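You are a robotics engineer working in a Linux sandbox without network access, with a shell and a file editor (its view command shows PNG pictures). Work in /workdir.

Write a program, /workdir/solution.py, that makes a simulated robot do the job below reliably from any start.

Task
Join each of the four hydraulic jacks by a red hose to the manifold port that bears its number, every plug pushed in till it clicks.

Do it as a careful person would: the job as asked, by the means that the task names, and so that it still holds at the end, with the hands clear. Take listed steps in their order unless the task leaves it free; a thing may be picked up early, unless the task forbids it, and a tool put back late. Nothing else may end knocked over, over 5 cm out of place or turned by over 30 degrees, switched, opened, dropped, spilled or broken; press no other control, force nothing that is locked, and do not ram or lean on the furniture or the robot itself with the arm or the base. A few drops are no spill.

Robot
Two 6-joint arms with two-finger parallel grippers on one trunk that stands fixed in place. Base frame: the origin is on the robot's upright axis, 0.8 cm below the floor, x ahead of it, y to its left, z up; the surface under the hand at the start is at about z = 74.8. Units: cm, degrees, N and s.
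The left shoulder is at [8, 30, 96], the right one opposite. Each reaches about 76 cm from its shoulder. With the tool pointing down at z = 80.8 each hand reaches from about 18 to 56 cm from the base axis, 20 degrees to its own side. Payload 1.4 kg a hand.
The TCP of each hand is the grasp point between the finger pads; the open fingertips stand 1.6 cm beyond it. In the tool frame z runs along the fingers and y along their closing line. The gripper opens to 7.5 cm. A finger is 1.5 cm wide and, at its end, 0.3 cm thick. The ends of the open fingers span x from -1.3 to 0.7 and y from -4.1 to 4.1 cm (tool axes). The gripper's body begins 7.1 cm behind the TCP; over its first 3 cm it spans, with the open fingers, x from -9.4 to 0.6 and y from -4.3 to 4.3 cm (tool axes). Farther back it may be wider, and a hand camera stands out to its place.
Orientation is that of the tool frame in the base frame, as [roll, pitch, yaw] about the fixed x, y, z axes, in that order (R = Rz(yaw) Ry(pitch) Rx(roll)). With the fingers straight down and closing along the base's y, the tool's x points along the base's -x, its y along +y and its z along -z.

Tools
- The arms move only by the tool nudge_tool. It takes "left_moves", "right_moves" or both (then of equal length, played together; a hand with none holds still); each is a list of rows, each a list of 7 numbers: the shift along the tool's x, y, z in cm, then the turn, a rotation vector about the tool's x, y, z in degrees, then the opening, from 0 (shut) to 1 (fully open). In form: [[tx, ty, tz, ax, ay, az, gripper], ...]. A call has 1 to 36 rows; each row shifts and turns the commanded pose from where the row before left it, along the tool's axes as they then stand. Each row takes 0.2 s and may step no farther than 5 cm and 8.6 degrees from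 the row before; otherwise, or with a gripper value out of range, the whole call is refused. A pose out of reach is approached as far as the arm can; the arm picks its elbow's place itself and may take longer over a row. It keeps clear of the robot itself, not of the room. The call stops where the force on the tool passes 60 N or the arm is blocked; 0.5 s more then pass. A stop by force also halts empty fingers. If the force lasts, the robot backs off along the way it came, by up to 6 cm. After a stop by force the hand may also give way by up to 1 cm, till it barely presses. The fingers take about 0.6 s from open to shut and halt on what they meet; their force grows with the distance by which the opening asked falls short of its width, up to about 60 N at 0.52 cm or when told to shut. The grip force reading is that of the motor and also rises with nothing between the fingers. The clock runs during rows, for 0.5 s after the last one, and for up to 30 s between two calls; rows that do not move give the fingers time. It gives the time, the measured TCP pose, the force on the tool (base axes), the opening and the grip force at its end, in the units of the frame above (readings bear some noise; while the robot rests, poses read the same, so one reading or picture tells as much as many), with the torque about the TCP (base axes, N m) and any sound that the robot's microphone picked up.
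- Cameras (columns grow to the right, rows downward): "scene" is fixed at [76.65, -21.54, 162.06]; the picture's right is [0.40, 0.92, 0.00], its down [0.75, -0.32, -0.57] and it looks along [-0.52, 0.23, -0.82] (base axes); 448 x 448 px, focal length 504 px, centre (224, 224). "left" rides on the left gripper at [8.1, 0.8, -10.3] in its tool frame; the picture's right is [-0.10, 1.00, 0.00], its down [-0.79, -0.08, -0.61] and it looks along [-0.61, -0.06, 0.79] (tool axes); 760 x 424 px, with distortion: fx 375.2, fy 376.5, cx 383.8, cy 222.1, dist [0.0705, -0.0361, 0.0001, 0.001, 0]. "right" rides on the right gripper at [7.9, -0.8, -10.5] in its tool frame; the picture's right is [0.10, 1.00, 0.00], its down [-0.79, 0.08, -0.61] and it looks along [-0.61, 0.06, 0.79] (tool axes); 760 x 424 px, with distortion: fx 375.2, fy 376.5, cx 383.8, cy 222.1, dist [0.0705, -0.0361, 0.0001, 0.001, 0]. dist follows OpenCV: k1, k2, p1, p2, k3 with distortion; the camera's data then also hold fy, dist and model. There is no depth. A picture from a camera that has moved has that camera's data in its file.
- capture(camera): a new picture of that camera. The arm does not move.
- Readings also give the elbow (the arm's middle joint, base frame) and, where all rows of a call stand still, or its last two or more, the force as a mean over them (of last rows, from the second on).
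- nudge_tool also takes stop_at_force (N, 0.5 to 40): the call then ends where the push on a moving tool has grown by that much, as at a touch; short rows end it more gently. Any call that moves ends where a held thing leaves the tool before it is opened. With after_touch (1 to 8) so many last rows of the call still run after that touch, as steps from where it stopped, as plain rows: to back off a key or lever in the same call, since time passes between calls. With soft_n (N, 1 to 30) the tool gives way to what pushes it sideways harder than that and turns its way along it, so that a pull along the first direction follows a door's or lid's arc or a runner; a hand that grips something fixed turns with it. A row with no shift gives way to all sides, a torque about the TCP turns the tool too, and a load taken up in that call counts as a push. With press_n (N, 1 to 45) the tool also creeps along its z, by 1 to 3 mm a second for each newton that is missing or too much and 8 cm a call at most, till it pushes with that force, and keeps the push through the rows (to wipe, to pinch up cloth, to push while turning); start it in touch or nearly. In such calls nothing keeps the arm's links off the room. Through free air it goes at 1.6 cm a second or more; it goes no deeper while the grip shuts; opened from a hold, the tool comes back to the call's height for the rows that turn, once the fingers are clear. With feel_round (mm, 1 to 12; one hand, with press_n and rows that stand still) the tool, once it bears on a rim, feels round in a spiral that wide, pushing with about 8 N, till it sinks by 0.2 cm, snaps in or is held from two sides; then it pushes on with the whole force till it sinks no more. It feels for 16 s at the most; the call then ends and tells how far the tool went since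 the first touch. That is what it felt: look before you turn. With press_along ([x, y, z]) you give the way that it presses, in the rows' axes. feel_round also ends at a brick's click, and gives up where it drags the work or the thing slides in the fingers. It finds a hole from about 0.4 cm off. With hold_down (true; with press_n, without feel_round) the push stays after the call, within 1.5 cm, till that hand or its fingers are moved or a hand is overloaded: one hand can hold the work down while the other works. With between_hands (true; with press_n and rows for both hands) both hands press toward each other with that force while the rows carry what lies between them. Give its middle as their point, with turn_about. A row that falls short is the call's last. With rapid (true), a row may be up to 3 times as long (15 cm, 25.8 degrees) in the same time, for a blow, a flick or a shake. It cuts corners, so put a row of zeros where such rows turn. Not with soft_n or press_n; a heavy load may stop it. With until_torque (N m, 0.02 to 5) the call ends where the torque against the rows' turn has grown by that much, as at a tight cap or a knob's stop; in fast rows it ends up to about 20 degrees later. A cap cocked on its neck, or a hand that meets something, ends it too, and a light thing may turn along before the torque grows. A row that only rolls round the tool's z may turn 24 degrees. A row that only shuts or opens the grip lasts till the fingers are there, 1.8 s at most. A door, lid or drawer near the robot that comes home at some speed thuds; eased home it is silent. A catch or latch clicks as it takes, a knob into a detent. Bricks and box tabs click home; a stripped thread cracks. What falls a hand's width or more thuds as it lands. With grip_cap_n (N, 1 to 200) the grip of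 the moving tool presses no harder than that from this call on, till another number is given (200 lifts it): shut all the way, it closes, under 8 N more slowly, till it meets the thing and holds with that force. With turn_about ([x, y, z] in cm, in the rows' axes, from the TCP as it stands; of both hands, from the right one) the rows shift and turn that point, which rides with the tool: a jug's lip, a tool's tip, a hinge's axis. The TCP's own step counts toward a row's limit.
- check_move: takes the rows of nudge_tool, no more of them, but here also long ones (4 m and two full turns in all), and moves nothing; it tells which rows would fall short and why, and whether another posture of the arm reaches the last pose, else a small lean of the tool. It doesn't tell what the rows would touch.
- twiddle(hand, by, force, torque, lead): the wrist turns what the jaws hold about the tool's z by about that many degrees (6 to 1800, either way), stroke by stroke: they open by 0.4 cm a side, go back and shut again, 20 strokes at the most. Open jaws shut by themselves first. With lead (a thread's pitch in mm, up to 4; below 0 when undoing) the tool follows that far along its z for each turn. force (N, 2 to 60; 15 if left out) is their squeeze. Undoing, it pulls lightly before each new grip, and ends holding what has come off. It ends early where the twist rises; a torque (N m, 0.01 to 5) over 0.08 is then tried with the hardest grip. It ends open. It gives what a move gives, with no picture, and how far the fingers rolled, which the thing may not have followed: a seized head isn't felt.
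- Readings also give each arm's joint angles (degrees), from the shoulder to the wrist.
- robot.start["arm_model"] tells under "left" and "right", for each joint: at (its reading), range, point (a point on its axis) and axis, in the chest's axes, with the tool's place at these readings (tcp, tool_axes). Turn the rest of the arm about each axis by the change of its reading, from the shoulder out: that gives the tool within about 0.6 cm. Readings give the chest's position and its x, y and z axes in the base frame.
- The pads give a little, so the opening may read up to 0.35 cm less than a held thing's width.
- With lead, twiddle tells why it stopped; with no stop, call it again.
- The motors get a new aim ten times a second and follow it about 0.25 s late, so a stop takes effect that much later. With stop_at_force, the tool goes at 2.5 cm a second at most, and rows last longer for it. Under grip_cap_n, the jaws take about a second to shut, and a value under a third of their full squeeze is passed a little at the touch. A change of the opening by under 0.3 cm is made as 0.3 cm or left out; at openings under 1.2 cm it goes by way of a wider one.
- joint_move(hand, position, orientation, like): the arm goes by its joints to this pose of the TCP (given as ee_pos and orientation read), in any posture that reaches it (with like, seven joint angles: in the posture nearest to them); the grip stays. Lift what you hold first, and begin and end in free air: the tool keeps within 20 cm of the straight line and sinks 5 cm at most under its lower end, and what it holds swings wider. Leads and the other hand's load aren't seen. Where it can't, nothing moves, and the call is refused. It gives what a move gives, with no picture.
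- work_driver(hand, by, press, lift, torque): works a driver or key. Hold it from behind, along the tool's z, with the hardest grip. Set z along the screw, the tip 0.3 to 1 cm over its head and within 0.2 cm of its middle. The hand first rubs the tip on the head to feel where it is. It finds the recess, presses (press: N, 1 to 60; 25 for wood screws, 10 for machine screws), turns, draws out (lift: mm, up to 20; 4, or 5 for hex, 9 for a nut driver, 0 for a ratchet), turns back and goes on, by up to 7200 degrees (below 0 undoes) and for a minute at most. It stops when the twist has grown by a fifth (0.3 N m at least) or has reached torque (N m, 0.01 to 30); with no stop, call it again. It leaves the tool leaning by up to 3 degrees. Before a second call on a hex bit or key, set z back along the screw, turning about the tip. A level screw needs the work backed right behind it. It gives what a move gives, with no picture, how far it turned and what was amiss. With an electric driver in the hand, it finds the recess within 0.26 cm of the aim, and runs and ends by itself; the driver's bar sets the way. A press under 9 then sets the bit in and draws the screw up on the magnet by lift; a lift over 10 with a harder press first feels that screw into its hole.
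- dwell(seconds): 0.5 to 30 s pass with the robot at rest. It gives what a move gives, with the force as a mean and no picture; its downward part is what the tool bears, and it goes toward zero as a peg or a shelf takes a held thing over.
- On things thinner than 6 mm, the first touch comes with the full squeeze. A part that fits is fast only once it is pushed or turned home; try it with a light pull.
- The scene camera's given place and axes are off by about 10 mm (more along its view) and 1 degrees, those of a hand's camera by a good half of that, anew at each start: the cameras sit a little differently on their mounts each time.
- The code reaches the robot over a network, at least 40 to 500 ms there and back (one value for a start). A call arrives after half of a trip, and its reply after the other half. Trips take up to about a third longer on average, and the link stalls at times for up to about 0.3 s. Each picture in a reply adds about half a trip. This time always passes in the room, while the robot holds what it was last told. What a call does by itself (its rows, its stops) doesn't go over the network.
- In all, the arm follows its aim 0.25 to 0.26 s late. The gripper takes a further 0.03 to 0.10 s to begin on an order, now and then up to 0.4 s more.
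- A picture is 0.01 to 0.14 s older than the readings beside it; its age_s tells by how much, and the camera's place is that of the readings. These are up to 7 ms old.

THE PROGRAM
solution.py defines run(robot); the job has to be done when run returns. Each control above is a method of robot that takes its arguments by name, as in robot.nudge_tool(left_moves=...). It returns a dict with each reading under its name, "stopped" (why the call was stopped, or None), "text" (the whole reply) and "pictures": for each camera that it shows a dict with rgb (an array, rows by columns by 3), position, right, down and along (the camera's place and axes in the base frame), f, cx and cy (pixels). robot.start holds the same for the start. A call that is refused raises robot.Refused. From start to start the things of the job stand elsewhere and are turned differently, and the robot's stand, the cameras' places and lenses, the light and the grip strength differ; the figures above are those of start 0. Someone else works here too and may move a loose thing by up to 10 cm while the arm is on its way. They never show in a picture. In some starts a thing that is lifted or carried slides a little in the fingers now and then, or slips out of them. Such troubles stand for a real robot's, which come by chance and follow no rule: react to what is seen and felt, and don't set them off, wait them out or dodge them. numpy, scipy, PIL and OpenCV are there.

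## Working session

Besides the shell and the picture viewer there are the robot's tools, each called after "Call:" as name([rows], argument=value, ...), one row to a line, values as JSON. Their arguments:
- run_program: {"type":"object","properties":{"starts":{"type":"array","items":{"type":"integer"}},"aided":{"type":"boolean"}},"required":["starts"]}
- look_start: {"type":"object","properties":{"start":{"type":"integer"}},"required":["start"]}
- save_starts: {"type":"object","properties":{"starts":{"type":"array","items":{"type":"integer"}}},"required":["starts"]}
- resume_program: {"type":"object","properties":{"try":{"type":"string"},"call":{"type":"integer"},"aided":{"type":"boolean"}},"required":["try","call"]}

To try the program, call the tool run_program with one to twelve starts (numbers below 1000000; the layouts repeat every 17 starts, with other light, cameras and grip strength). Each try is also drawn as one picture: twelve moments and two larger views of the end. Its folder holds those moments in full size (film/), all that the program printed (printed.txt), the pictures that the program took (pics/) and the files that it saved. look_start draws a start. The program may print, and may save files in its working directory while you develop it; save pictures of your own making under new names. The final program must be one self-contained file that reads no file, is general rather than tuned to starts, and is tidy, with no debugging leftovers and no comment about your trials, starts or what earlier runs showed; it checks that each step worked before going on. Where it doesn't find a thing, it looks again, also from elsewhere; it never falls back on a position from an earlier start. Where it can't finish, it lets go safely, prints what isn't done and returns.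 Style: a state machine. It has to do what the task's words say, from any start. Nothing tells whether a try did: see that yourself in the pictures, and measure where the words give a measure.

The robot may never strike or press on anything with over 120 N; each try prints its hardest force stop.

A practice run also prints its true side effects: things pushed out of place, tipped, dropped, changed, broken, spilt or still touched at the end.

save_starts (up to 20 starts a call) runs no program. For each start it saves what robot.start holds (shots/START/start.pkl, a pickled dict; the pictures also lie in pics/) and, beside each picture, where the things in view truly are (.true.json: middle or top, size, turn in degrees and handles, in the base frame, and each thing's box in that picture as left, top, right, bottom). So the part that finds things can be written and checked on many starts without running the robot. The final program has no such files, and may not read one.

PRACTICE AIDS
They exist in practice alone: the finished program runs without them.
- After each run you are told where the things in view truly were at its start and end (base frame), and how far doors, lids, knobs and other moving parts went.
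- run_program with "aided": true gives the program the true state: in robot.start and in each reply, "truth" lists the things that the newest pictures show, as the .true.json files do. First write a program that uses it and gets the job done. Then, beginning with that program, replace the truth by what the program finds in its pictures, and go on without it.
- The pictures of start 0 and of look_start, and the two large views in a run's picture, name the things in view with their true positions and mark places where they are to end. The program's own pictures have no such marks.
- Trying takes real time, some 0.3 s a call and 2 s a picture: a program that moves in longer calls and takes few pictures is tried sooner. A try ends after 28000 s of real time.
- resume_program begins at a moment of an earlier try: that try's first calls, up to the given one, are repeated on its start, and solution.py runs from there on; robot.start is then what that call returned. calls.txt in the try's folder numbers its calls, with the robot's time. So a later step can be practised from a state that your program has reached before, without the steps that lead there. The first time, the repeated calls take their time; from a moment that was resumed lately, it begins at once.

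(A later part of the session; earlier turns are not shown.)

Call:
run_program(starts=[102,103,104,105,106,107,108,109,110,111,112,113])

```text
start 102: the program ran to its end; ended at 2861 s after 1545 calls; force stops 1, the hardest at 64 N; side effects: none; picture: runs/029_start102/film.png
truly, at the start (base frame, cm): red hydraulic hose middle [30.0, 24.3, 75.4]; hose plug middle [41.9, 24.2, 75.8], turned -73.0 degrees; hose plug middle [40.6, 29.7, 75.8], turned -81.0 degrees; red hydraulic hose middle [34.3, 7.8, 75.4]; hose plug middle [45.2, 3.1, 75.8], turned -99.0 degrees; hose plug middle [46.2, 10.1, 75.8], turned -93.0 degrees; red hydraulic hose middle [28.7, -2.7, 75.5]; hose plug middle [39.6, -5.7, 75.8], turned 68.0 degrees; red hydraulic hose middle [27.9, -16.2, 76.9]; hose plug middle [38.3, -15.5, 75.8], turned 105.0 degrees; hose plug middle [37.2, -22.9, 75.8], turned 64.0 degrees; top plate middle [40.5, 41.0, 75.9], turned -88.0 degrees; gear wheel middle [24.8, 46.0, 75.5], turned -68.0 degrees; filter candle middle [30.8, 53.4, 82.0], turned -88.0 degrees; candle holder middle [33.5, 56.3, 76.0], turned -88.0 degrees; filter candle middle [30.6, 59.0, 82.0], turned -88.0 degrees
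truly, at the end (base frame, cm): red hydraulic hose middle [38.2, 12.7, 80.0]; hose plug middle [47.9, 3.4, 79.6], turned -86.0 degrees; hose plug middle [47.2, 26.1, 79.6], turned -86.0 degrees; red hydraulic hose middle [38.6, 8.8, 78.8]; hose plug middle [47.8, 8.1, 79.6], turned -88.0 degrees; hose plug middle [47.5, 17.2, 79.6], turned -87.0 degrees; red hydraulic hose middle [37.1, -10.4, 78.7]; hose plug middle [48.6, -14.8, 79.6], turned 92.0 degrees; hose plug middle [48.3, -5.7, 79.6], turned 92.0 degrees; red hydraulic hose middle [35.5, 1.4, 78.1]; hose plug middle [44.8, 2.8, 81.1], turned -30.0 degrees; hose plug middle [48.1, -1.1, 79.6], turned 89.0 degrees; filter candle middle [30.8, 53.4, 82.0], turned -88.0 degrees; gear wheel middle [24.8, 46.0, 75.5], turned -68.0 degrees; filter candle middle [36.4, 53.6, 82.0], turned -88.0 degrees; top plate middle [40.5, 41.0, 75.9], turned -88.0 degrees
Not done: no plug can be got at. Still without a plug: jack 3.

start 103: the program ran to its end; ended at 2675 s after 1736 calls; force stops 0; side effects: none; picture: runs/029_start103/film.png
truly, at the start (base frame, cm): red hydraulic hose middle [25.4, 26.1, 77.0]; hose plug middle [36.9, 27.3, 76.1], turned -59.0 degrees; hose plug middle [35.9, 30.9, 75.8], turned -76.0 degrees; red hydraulic hose middle [34.1, 19.7, 75.9]; hose plug middle [45.6, 15.9, 75.8], turned -94.0 degrees; hose plug middle [43.2, 18.6, 76.2], turned -117.0 degrees; red hydraulic hose middle [37.3, -1.0, 75.4]; hose plug middle [46.5, 6.2, 75.8], turned -69.0 degrees; hose plug middle [49.3, 0.8, 75.8], turned -67.0 degrees; red hydraulic hose middle [35.8, -25.5, 75.4]; hose plug middle [44.5, -17.3, 75.8], turned -61.0 degrees; hose plug middle [47.4, -22.6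, 75.8], turned -61.0 degrees; top plate middle [40.6, 41.6, 76.0], turned -83.0 degrees; filter candle middle [35.4, 53.7, 82.0], turned -83.0 degrees; gear wheel middle [24.6, 45.2, 75.6], turned -63.0 degrees; candle holder middle [32.3, 56.2, 76.1], turned -83.0 degrees
truly, at the end (base frame, cm): red hydraulic hose middle [39.1, 13.0, 77.8]; hose plug middle [49.7, 18.5, 79.6], turned 97.0 degrees; hose plug middle [50.8, 9.5, 79.6], turned 96.0 degrees; red hydraulic hose middle [35.5, 23.0, 78.2]; hose plug middle [42.6, 11.5, 76.1], turned -125.0 degrees; hose plug middle [48.6, 27.4, 79.6], turned -82.0 degrees; red hydraulic hose middle [41.9, -10.1, 77.9]; hose plug middle [52.5, -4.3, 79.6], turned -83.0 degrees; hose plug middle [53.5, -13.3, 79.7], turned -83.0 degrees; red hydraulic hose middle [43.3, -12.3, 78.6]; hose plug middle [51.9, 0.3, 79.7], turned -82.0 degrees; hose plug middle [54.6, -22.2, 79.7], turned -85.0 degrees; filter candle middle [29.9, 53.1, 82.0], turned -83.0 degrees; gear wheel middle [24.6, 45.2, 75.6], turned -63.0 degrees; filter candle middle [35.4, 53.7, 82.0], turned -83.0 degrees; filter candle middle [29.2, 58.6, 82.0], turned -83.0 degrees
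Not done: the plug was not held well. Still without a plug: port 2.

start 104: the program ran to its end; ended at 709 s after 526 calls; force stops 0; side effects: none; picture: runs/029_start104/film.png
truly, at the start (base frame, cm): red hydraulic hose middle [35.2, 20.2, 74.7]; hose plug middle [46.4, 16.2, 75.2], turned -95.0 degrees; hose plug middle [47.0, 22.1, 75.2], turned -95.0 degrees; red hydraulic hose middle [30.8, -5.3, 74.7]; hose plug middle [42.7, -4.9, 75.2], turned -73.0 degrees; hose plug middle [40.9, 0.8, 75.2], turned -73.0 degrees; red hydraulic hose middle [30.9, -14.6, 74.7]; hose plug middle [43.1, -10.5, 75.2], turned -86.0 degrees; hose plug middle [40.9, -22.7, 75.2], turned -113.0 degrees; red hydraulic hose middle [31.4, -29.1, 74.7]; hose plug middle [41.9, -34.1, 75.2], turned -129.0 degrees; hose plug middle [39.8, -36.8, 75.2], turned -117.0 degrees; filter candle middle [39.1, 48.6, 81.3], turned -97.0 degrees; gear wheel middle [32.1, 42.2, 74.9], turned -77.0 degrees; filter candle middle [44.7, 48.0, 81.3], turned -97.0 degrees; top plate middle [46.9, 34.9, 75.3], turned -97.0 degrees
truly, at the end (base frame, cm): red hydraulic hose middle [39.9, 9.3, 78.0]; hose plug middle [48.7, -3.2, 79.0], turned -99.0 degrees; hose plug middle [51.3, 19.2, 79.0], turned -95.0 degrees; red hydraulic hose middle [38.5, 7.1, 77.2]; hose plug middle [49.2, 1.3, 79.0], turned -97.0 degrees; hose plug middle [50.2, 10.4, 79.0], turned -97.0 degrees; red hydraulic hose middle [35.9, -15.6, 77.3]; hose plug middle [47.6, -12.4, 79.0], turned -97.0 degrees; hose plug middle [46.5, -21.4, 79.0], turned -96.0 degrees; red hydraulic hose middle [36.8, -17.9, 78.1]; hose plug middle [48.1, -7.9, 79.0], turned -96.0 degrees; hose plug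 middle [45.5, -30.3, 79.0], turned -98.0 degrees; gear wheel middle [32.1, 42.2, 74.9], turned -77.0 degrees; top plate middle [46.9, 34.9, 75.3], turned -97.0 degrees
All four jacks are joined to their ports.

start 105: the program ran to its end; ended at 634 s after 422 calls; force stops 0; side effects: none; picture: runs/029_start105/film.png
truly, at the start (base frame, cm): red hydraulic hose middle [27.9, 25.1, 75.5]; hose plug middle [38.6, 19.9, 75.9], turned -102.0 degrees; hose plug middle [39.8, 25.8, 75.9], turned -102.0 degrees; red hydraulic hose middle [28.3, 4.2, 75.5]; hose plug middle [34.0, -6.0, 75.9], turned -133.0 degrees; hose plug middle [38.7, -2.0, 75.9], turned -137.0 degrees; red hydraulic hose middle [37.0, -14.4, 75.5]; hose plug middle [49.4, -10.8, 75.9], turned -96.0 degrees; hose plug middle [46.9, -21.2, 75.9], turned -92.0 degrees; red hydraulic hose middle [37.7, -31.9, 75.5]; hose plug middle [48.5, -27.1, 75.9], turned -81.0 degrees; hose plug middle [49.5, -33.0, 75.9], turned -81.0 degrees; top plate middle [39.1, 36.9, 76.1], turned -83.0 degrees; filter candle middle [33.8, 49.0, 82.1], turned -83.0 degrees; filter candle middle [28.3, 48.3, 82.1], turned -83.0 degrees; gear wheel middle [23.0, 40.3, 75.7], turned -63.0 degrees
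truly, at the end (base frame, cm): red hydraulic hose middle [38.8, 10.3, 78.6]; hose plug middle [50.2, 0.3, 79.8], turned -84.0 degrees; hose plug middle [47.3, 22.8, 79.8], turned -82.0 degrees; red hydraulic hose middle [37.8, 7.7, 78.3]; hose plug middle [49.7, 4.9, 79.8], turned -83.0 degrees; hose plug middle [48.4, 13.9, 79.8], turned -82.0 degrees; red hydraulic hose middle [40.9, -14.6, 78.0]; hose plug middle [51.4, -8.8, 79.8], turned -83.0 degrees; hose plug middle [52.6, -17.8, 79.8], turned -83.0 degrees; red hydraulic hose middle [42.3, -16.8, 78.8]; hose plug middle [50.8, -4.3, 79.8], turned -81.0 degrees; hose plug middle [53.8, -26.7, 79.8], turned -84.0 degrees; filter candle middle [28.3, 48.3, 82.1], turned -83.0 degrees; filter candle middle [33.8, 49.0, 82.1], turned -83.0 degrees; gear wheel middle [23.0, 40.3, 75.7], turned -63.0 degrees; filter candle middle [27.5, 53.8, 82.1], turned -83.0 degrees
All four jacks are joined to their ports.

start 106: the program ran to its end; ended at 445 s after 396 calls; force stops 0; side effects: none; picture: runs/029_start106/film.png
truly, at the start (base frame, cm): red hydraulic hose middle [28.1, 19.5, 74.1]; hose plug middle [39.9, 18.8, 74.6], turned -79.0 degrees; hose plug middle [38.8, 24.6, 74.6], turned -79.0 degrees; red hydraulic hose middle [27.5, 9.9, 74.1]; hose plug middle [38.9, 6.3, 74.6], turned -93.0 degrees; hose plug middle [39.2, 12.3, 74.6], turned -93.0 degrees; red hydraulic hose middle [30.3, -3.4, 74.1]; hose plug middle [42.2, -4.2, 74.6], turned -109.0 degrees; hose plug middle [40.2, -9.9, 74.6], turned -109.0 degrees; red hydraulic hose middle [28.6, -14.0, 74.1]; hose plug middle [40.1, -21.1, 74.6], turned -140.0 degrees; hose plug middle [26.3, -27.1, 74.6],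 turned -171.0 degrees; top plate middle [42.7, 41.7, 74.7], turned -92.0 degrees; gear wheel middle [27.4, 47.7, 74.3], turned -72.0 degrees; filter candle middle [39.5, 54.5, 80.8], turned -92.0 degrees
truly, at the end (base frame, cm): red hydraulic hose middle [37.9, 15.5, 77.4]; hose plug middle [47.6, 3.8, 78.4], turned -93.0 degrees; hose plug middle [48.4, 26.4, 78.4], turned -91.0 degrees; red hydraulic hose middle [36.7, 13.3, 76.7]; hose plug middle [47.8, 8.4, 78.4], turned -92.0 degrees; hose plug middle [48.1, 17.5, 78.4], turned -92.0 degrees; red hydraulic hose middle [35.9, -9.6, 76.8]; hose plug middle [47.3, -5.4, 78.4], turned -92.0 degrees; hose plug middle [47.0, -14.5, 78.4], turned -92.0 degrees; red hydraulic hose middle [37.0, -11.8, 77.5]; hose plug middle [47.5, -0.8, 78.4], turned -92.0 degrees; hose plug middle [46.6, -23.5, 78.4], turned -93.0 degrees; gear wheel middle [27.4, 47.7, 74.3], turned -72.0 degrees; top plate middle [42.7, 41.7, 74.7], turned -92.0 degrees
All four jacks are joined to their ports.

start 107: the program ran to its end; ended at 565 s after 508 calls; force stops 0; side effects: none; picture: runs/029_start107/film.png
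truly, at the start (base frame, cm): red hydraulic hose middle [27.3, 21.2, 75.5]; hose plug middle [32.0, 10.0, 75.9], turned -137.0 degrees; hose plug middle [38.9, 16.4, 75.9], turned -129.0 degrees; red hydraulic hose middle [33.0, 9.6, 75.5]; hose plug middle [44.5, 6.6, 75.9], turned -90.0 degrees; hose plug middle [44.5, 12.6, 75.9], turned -90.0 degrees; red hydraulic hose middle [29.7, -11.3, 75.5]; hose plug middle [42.6, -10.2, 75.9], turned -101.0 degrees; hose plug middle [37.7, -21.1, 75.9], turned -123.0 degrees; red hydraulic hose middle [28.6, -33.6, 75.5]; hose plug middle [37.4, -24.8, 75.9], turned -64.0 degrees; hose plug middle [41.2, -34.6, 75.9], turned -77.0 degrees; top plate middle [43.5, 34.5, 76.0], turned -91.0 degrees; filter candle middle [40.0, 47.3, 82.1], turned -91.0 degrees; gear wheel middle [28.1, 40.3, 75.6], turned -71.0 degrees; filter candle middle [40.2, 52.9, 82.1], turned -91.0 degrees
truly, at the end (base frame, cm): red hydraulic hose middle [39.1, 8.3, 78.7]; hose plug middle [48.9, -3.3, 79.7], turned -93.0 degrees; hose plug middle [49.4, 19.3, 79.7], turned -90.0 degrees; red hydraulic hose middle [37.8, 6.1, 77.9]; hose plug middle [48.9, 1.3, 79.7], turned -91.0 degrees; hose plug middle [49.2, 10.4, 79.8], turned -92.0 degrees; red hydraulic hose middle [37.4, -17.0, 77.9]; hose plug middle [48.8, -12.6, 79.7], turned -91.0 degrees; hose plug middle [48.5, -21.7, 79.7], turned -91.0 degrees; red hydraulic hose middle [38.6, -19.2, 78.7]; hose plug middle [48.8, -8.0, 79.7], turned -90.0 degrees; hose plug middle [48.4, -30.6, 79.7], turned -93.0 degrees; gear wheel middle [28.1, 40.3, 75.6], turned -71.0 degrees; top plate middle [43.5, 34.5, 76.0], turned -91.0 degrees
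All four jacks are joined to their ports.

start 108: the program ran to its end; ended at 586 s after 466 calls; force stops 0; side effects: none; picture: runs/029_start108/film.png
truly, at the start (base frame, cm): red hydraulic hose middle [29.9, 27.3, 74.4]; hose plug middle [41.6, 32.1, 74.8], turned -52.0 degrees; hose plug middle [33.0, 39.7, 74.8], turned -29.0 degrees; red hydraulic hose middle [27.5, 9.3, 74.7]; hose plug middle [36.3, 15.4, 74.9], turned -20.0 degrees; hose plug middle [34.8, 18.4, 74.8], turned -52.0 degrees; red hydraulic hose middle [27.5, -3.5, 74.5]; hose plug middle [38.4, -0.8, 74.8], turned 111.0 degrees; hose plug middle [38.4, -4.5, 75.0], turned 75.0 degrees; red hydraulic hose middle [31.5, -12.2, 74.4]; hose plug middle [43.4, -11.7, 74.8], turned -102.0 degrees; hose plug middle [42.1, -17.5, 74.8], turned -102.0 degrees; top plate middle [39.5, 51.3, 74.9], turned -88.0 degrees; gear wheel middle [23.8, 56.4, 74.5], turned -68.0 degrees; filter candle middle [29.8, 63.7, 81.0], turned -88.0 degrees; filter candle middle [35.4, 63.9, 81.0], turned -88.0 degrees
truly, at the end (base frame, cm): red hydraulic hose middle [36.5, 24.8, 77.7]; hose plug middle [47.0, 13.9, 78.6], turned -89.0 degrees; hose plug middle [46.2, 36.5, 78.6], turned -87.0 degrees; red hydraulic hose middle [35.7, 23.3, 77.0]; hose plug middle [46.8, 18.4, 78.6], turned -88.0 degrees; hose plug middle [46.5, 27.5, 78.7], turned -88.0 degrees; red hydraulic hose middle [36.1, -0.2, 77.4]; hose plug middle [47.5, -4.5, 78.7], turned 92.0 degrees; hose plug middle [47.2, 4.7, 78.6], turned 92.0 degrees; red hydraulic hose middle [37.4, -2.5, 78.2]; hose plug middle [47.1, 9.2, 78.6], turned -88.0 degrees; hose plug middle [47.8, -13.4, 78.6], turned -89.0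 degrees; gear wheel middle [23.8, 56.4, 74.5], turned -68.0 degrees; filter candle middle [29.8, 63.7, 81.0], turned -88.0 degrees; top plate middle [39.5, 51.3, 74.9], turned -88.0 degrees; filter candle middle [35.4, 63.9, 81.0], turned -88.0 degrees
All four jacks are joined to their ports.

start 109: the program ran to its end; ended at 691 s after 541 calls; force stops 0; side effects: none; picture: runs/029_start109/film.png
truly, at the start (base frame, cm): red hydraulic hose middle [37.3, 5.0, 76.3]; hose plug middle [46.4, 12.2, 76.0], turned -34.0 degrees; hose plug middle [41.6, 16.4, 75.9], turned -35.0 degrees; red hydraulic hose middle [33.7, 3.9, 75.4]; hose plug middle [43.3, -3.2, 75.9], turned -112.0 degrees; hose plug middle [45.5, 2.4, 75.9], turned -112.0 degrees; red hydraulic hose middle [29.2, -8.9, 75.4]; hose plug middle [40.6, -7.8, 75.9], turned -111.0 degrees; hose plug middle [40.2, -14.7, 75.9], turned -102.0 degrees; red hydraulic hose middle [32.2, -27.8, 75.4]; hose plug middle [44.1, -28.0, 75.9], turned -105.0 degrees; hose plug middle [42.5, -33.8, 75.9], turned -105.0 degrees; top plate middle [46.8, 36.4, 76.0], turned -93.0 degrees; gear wheel middle [31.6, 42.6, 75.6], turned -73.0 degrees; filter candle middle [38.1, 49.5, 82.0], turned -93.0 degrees; filter candle middle [43.7, 49.2, 82.0], turned -93.0 degrees
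truly, at the end (base frame, cm): red hydraulic hose middle [41.6, 10.2, 78.7]; hose plug middle [51.2, -1.6, 79.7], turned -94.0 degrees; hose plug middle [52.3, 21.0, 79.7], turned -91.0 degrees; red hydraulic hose middle [40.3, 8.2, 78.0]; hose plug middle [51.4, 3.0, 79.7], turned -93.0 degrees; hose plug middle [51.8, 12.1, 79.7], turned -93.0 degrees; red hydraulic hose middle [39.2, -14.9, 78.0]; hose plug middle [50.7, -10.8, 79.7], turned -93.0 degrees; hose plug middle [50.2, -19.9, 79.7], turned -93.0 degrees; red hydraulic hose middle [40.4, -17.1, 78.7]; hose plug middle [50.9, -6.2, 79.7], turned -92.0 degrees; hose plug middle [49.8, -28.8, 79.7], turned -93.0 degrees; gear wheel middle [31.6, 42.6, 75.6], turned -73.0 degrees; top plate middle [46.8, 36.4, 76.0], turned -93.0 degrees
All four jacks are joined to their ports.

start 110: the program ran to its end; ended at 670 s after 491 calls; force stops 0; side effects: none; picture: runs/029_start110/film.png
truly, at the start (base frame, cm): red hydraulic hose middle [29.5, 20.3, 75.4]; hose plug middle [42.1, 23.4, 75.8], turned -61.0 degrees; hose plug middle [33.7, 32.3, 75.8], turned -36.0 degrees; red hydraulic hose middle [31.6, -0.3, 75.4]; hose plug middle [44.0, 0.4, 75.8], turned -70.0 degrees; hose plug middle [40.3, 8.2, 75.8], turned -64.0 degrees; red hydraulic hose middle [32.1, -15.1, 75.4]; hose plug middle [42.2, -9.2, 75.8], turned -74.0 degrees; hose plug middle [43.6, -13.3, 75.8], turned -66.0 degrees; red hydraulic hose middle [29.3, -25.3, 75.4]; hose plug middle [41.0, -24.5, 75.8], turned -102.0 degrees; hose plug middle [40.3, -29.1, 75.8], turned -93.0 degrees; top plate middle [41.3, 43.4, 75.9], turned -88.0 degrees; candle holder middle [34.4, 58.7, 76.0], turned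 -88.0 degrees
truly, at the end (base frame, cm): red hydraulic hose middle [38.2, 17.0, 78.7]; hose plug middle [48.6, 6.0, 79.6], turned -90.0 degrees; hose plug middle [48.1, 28.6, 79.6], turned -87.0 degrees; red hydraulic hose middle [37.1, 14.7, 78.0]; hose plug middle [48.5, 10.5, 79.6], turned -88.0 degrees; hose plug middle [48.3, 19.6, 79.7], turned -88.0 degrees; red hydraulic hose middle [37.9, -8.3, 78.0]; hose plug middle [49.0, -3.3, 79.6], turned -88.0 degrees; hose plug middle [49.3, -12.4, 79.6], turned -88.0 degrees; red hydraulic hose middle [39.1, -10.3, 78.7]; hose plug middle [48.8, 1.3, 79.6], turned -87.0 degrees; hose plug middle [49.4, -21.3, 79.6], turned -90.0 degrees; gear wheel middle [25.7, 48.4, 75.5], turned -68.0 degrees; top plate middle [41.3, 43.4, 75.9], turned -88.0 degrees
All four jacks are joined to their ports.

start 111: the program ran to its end; ended at 614 s after 462 calls; force stops 0; side effects: none; picture: runs/029_start111/film.png
truly, at the start (base frame, cm): red hydraulic hose middle [33.0, 36.6, 74.8]; hose plug middle [44.1, 32.3, 75.2], turned -96.0 degrees; hose plug middle [44.8, 38.3, 75.2], turned -96.0 degrees; red hydraulic hose middle [27.0, 19.7, 74.8]; hose plug middle [38.8, 18.1, 75.2], turned -82.0 degrees; hose plug middle [38.0, 22.6, 75.2], turned -95.0 degrees; red hydraulic hose middle [31.2, 7.0, 74.8]; hose plug middle [41.9, 12.9, 75.2], turned -78.0 degrees; hose plug middle [43.2, 3.3, 75.2], turned -94.0 degrees; red hydraulic hose middle [31.7, -4.4, 74.8]; hose plug middle [43.0, -8.9, 75.2], turned -128.0 degrees; hose plug middle [38.2, -14.2, 75.2], turned -128.0 degrees; top plate middle [43.1, 49.3, 75.4], turned -92.0 degrees; gear wheel middle [27.8, 55.3, 75.0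], turned -72.0 degrees; filter candle middle [39.9, 62.1, 81.4], turned -92.0 degrees
truly, at the end (base frame, cm): red hydraulic hose middle [38.3, 23.2, 78.1]; hose plug middle [48.0, 11.4, 79.1], turned -94.0 degrees; hose plug middle [48.8, 34.0, 79.1], turned -91.0 degrees; red hydraulic hose middle [37.1, 20.9, 77.4]; hose plug middle [48.2, 16.0, 79.1], turned -92.0 degrees; hose plug middle [48.5, 25.1, 79.1], turned -92.0 degrees; red hydraulic hose middle [36.2, -1.7, 77.7]; hose plug middle [47.7, 2.2, 79.1], turned -92.0 degrees; hose plug middle [47.4, -6.9, 79.1], turned -92.0 degrees; red hydraulic hose middle [37.4, -4.3, 78.0]; hose plug middle [47.8, 6.7, 79.1], turned -91.0 degrees; hose plug middle [47.0, -15.9, 79.1], turned -93.0 degrees; gear wheel middle [27.8, 55.3, 75.0], turned -72.0 degrees; top plate middle [43.1, 49.3, 75.4], turned -92.0 degrees
All four jacks are joined to their ports.

start 112: the program ran to its end; ended at 1162 s after 882 calls; force stops 1, the hardest at 66 N; side effects: none; picture: runs/029_start112/film.png
truly, at the start (base frame, cm): red hydraulic hose middle [28.0, 30.4, 74.2]; hose plug middle [39.3, 33.9, 74.7], turned -58.0 degrees; hose plug middle [36.1, 39.0, 74.7], turned -58.0 degrees; red hydraulic hose middle [26.1, 11.9, 74.2]; hose plug middle [37.5, 12.7, 74.7], turned -66.0 degrees; hose plug middle [36.9, 16.5, 74.7], turned -82.0 degrees; red hydraulic hose middle [27.1, 1.9, 74.2]; hose plug middle [36.7, 8.7, 74.7], turned -69.0 degrees; hose plug middle [38.9, 3.1, 74.7], turned -69.0 degrees; red hydraulic hose middle [29.2, -21.1, 74.2]; hose plug middle [32.6, -8.3, 74.7], turned -32.0 degrees; hose plug middle [42.2, -18.9, 74.7], turned -62.0 degrees; top plate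 middle [35.1, 54.7, 74.8], turned -82.0 degrees
truly, at the end (base frame, cm): red hydraulic hose middle [34.9, 28.2, 77.2]; hose plug middle [46.2, 18.2, 78.5], turned -83.0 degrees; hose plug middle [43.3, 40.7, 78.5], turned -82.0 degrees; red hydraulic hose middle [34.6, 25.9, 77.1]; hose plug middle [45.6, 22.7, 78.5], turned -83.0 degrees; hose plug middle [44.4, 31.7, 78.4], turned -83.0 degrees; red hydraulic hose middle [36.9, 3.1, 76.7]; hose plug middle [47.4, 9.0, 78.5], turned -82.0 degrees; hose plug middle [48.7, 0.0, 78.5], turned -83.0 degrees; red hydraulic hose middle [38.4, 0.9, 77.5]; hose plug middle [46.8, 13.6, 78.5], turned -81.0 degrees; hose plug middle [49.8, -8.9, 78.5], turned -83.0 degrees; top plate middle [35.1, 54.7, 74.8], turned -82.0 degrees
All four jacks are joined to their ports.

start 113: the program ran to its end; ended at 594 s after 434 calls; force stops 0; side effects: none; picture: runs/029_start113/film.png
truly, at the start (base frame, cm): red hydraulic hose middle [28.6, 17.9, 75.4]; hose plug middle [40.5, 17.6, 75.8], turned -77.0 degrees; hose plug middle [39.1, 23.5, 75.8], turned -77.0 degrees; red hydraulic hose middle [27.6, 0.4, 75.4]; hose plug middle [39.1, 3.6, 75.8], turned -60.0 degrees; hose plug middle [36.0, 8.7, 75.8], turned -60.0 degrees; red hydraulic hose middle [37.1, -9.3, 75.4]; hose plug middle [46.7, -0.5, 75.8], turned -68.0 degrees; hose plug middle [49.5, -13.3, 75.8], turned -87.0 degrees; red hydraulic hose middle [26.8, -29.6, 75.4]; hose plug middle [36.5, -22.8, 75.8], turned -70.0 degrees; hose plug middle [38.6, -28.5, 75.8], turned -70.0 degrees; top plate middle [36.9, 37.7, 76.0], turned -80.0 degrees; filter candle middle [31.1, 49.5, 82.0], turned -80.0 degrees; filter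 candle middle [25.6, 48.6, 82.0], turned -80.0 degrees; gear wheel middle [20.7, 40.4, 75.6], turned -60.0 degrees
truly, at the end (base frame, cm): red hydraulic hose middle [37.6, 11.2, 78.6]; hose plug middle [49.5, 1.6, 79.7], turned -81.0 degrees; hose plug middle [45.6, 23.9, 79.6], turned -80.0 degrees; red hydraulic hose middle [36.9, 8.7, 77.9]; hose plug middle [48.7, 6.1, 79.6], turned -80.0 degrees; hose plug middle [47.2, 15.1, 79.7], turned -80.0 degrees; red hydraulic hose middle [40.8, -13.8, 77.9]; hose plug middle [51.1, -7.5, 79.6], turned -80.0 degrees; hose plug middle [52.7, -16.5, 79.7], turned -80.0 degrees; red hydraulic hose middle [42.4, -15.9, 78.6]; hose plug middle [50.3, -3.0, 79.7], turned -79.0 degrees; hose plug middle [54.2, -25.3, 79.6], turned -81.0 degrees; filter candle middle [25.6, 48.6, 82.0], turned -80.0 degrees; filter candle middle [31.1, 49.5, 82.0], turned -80.0 degrees; gear wheel middle [20.7, 40.4, 75.6], turned -60.0 degrees; filter candle middle [24.6, 54.1, 82.0], turned -80.0 degrees
All four jacks are joined to their ports.
```

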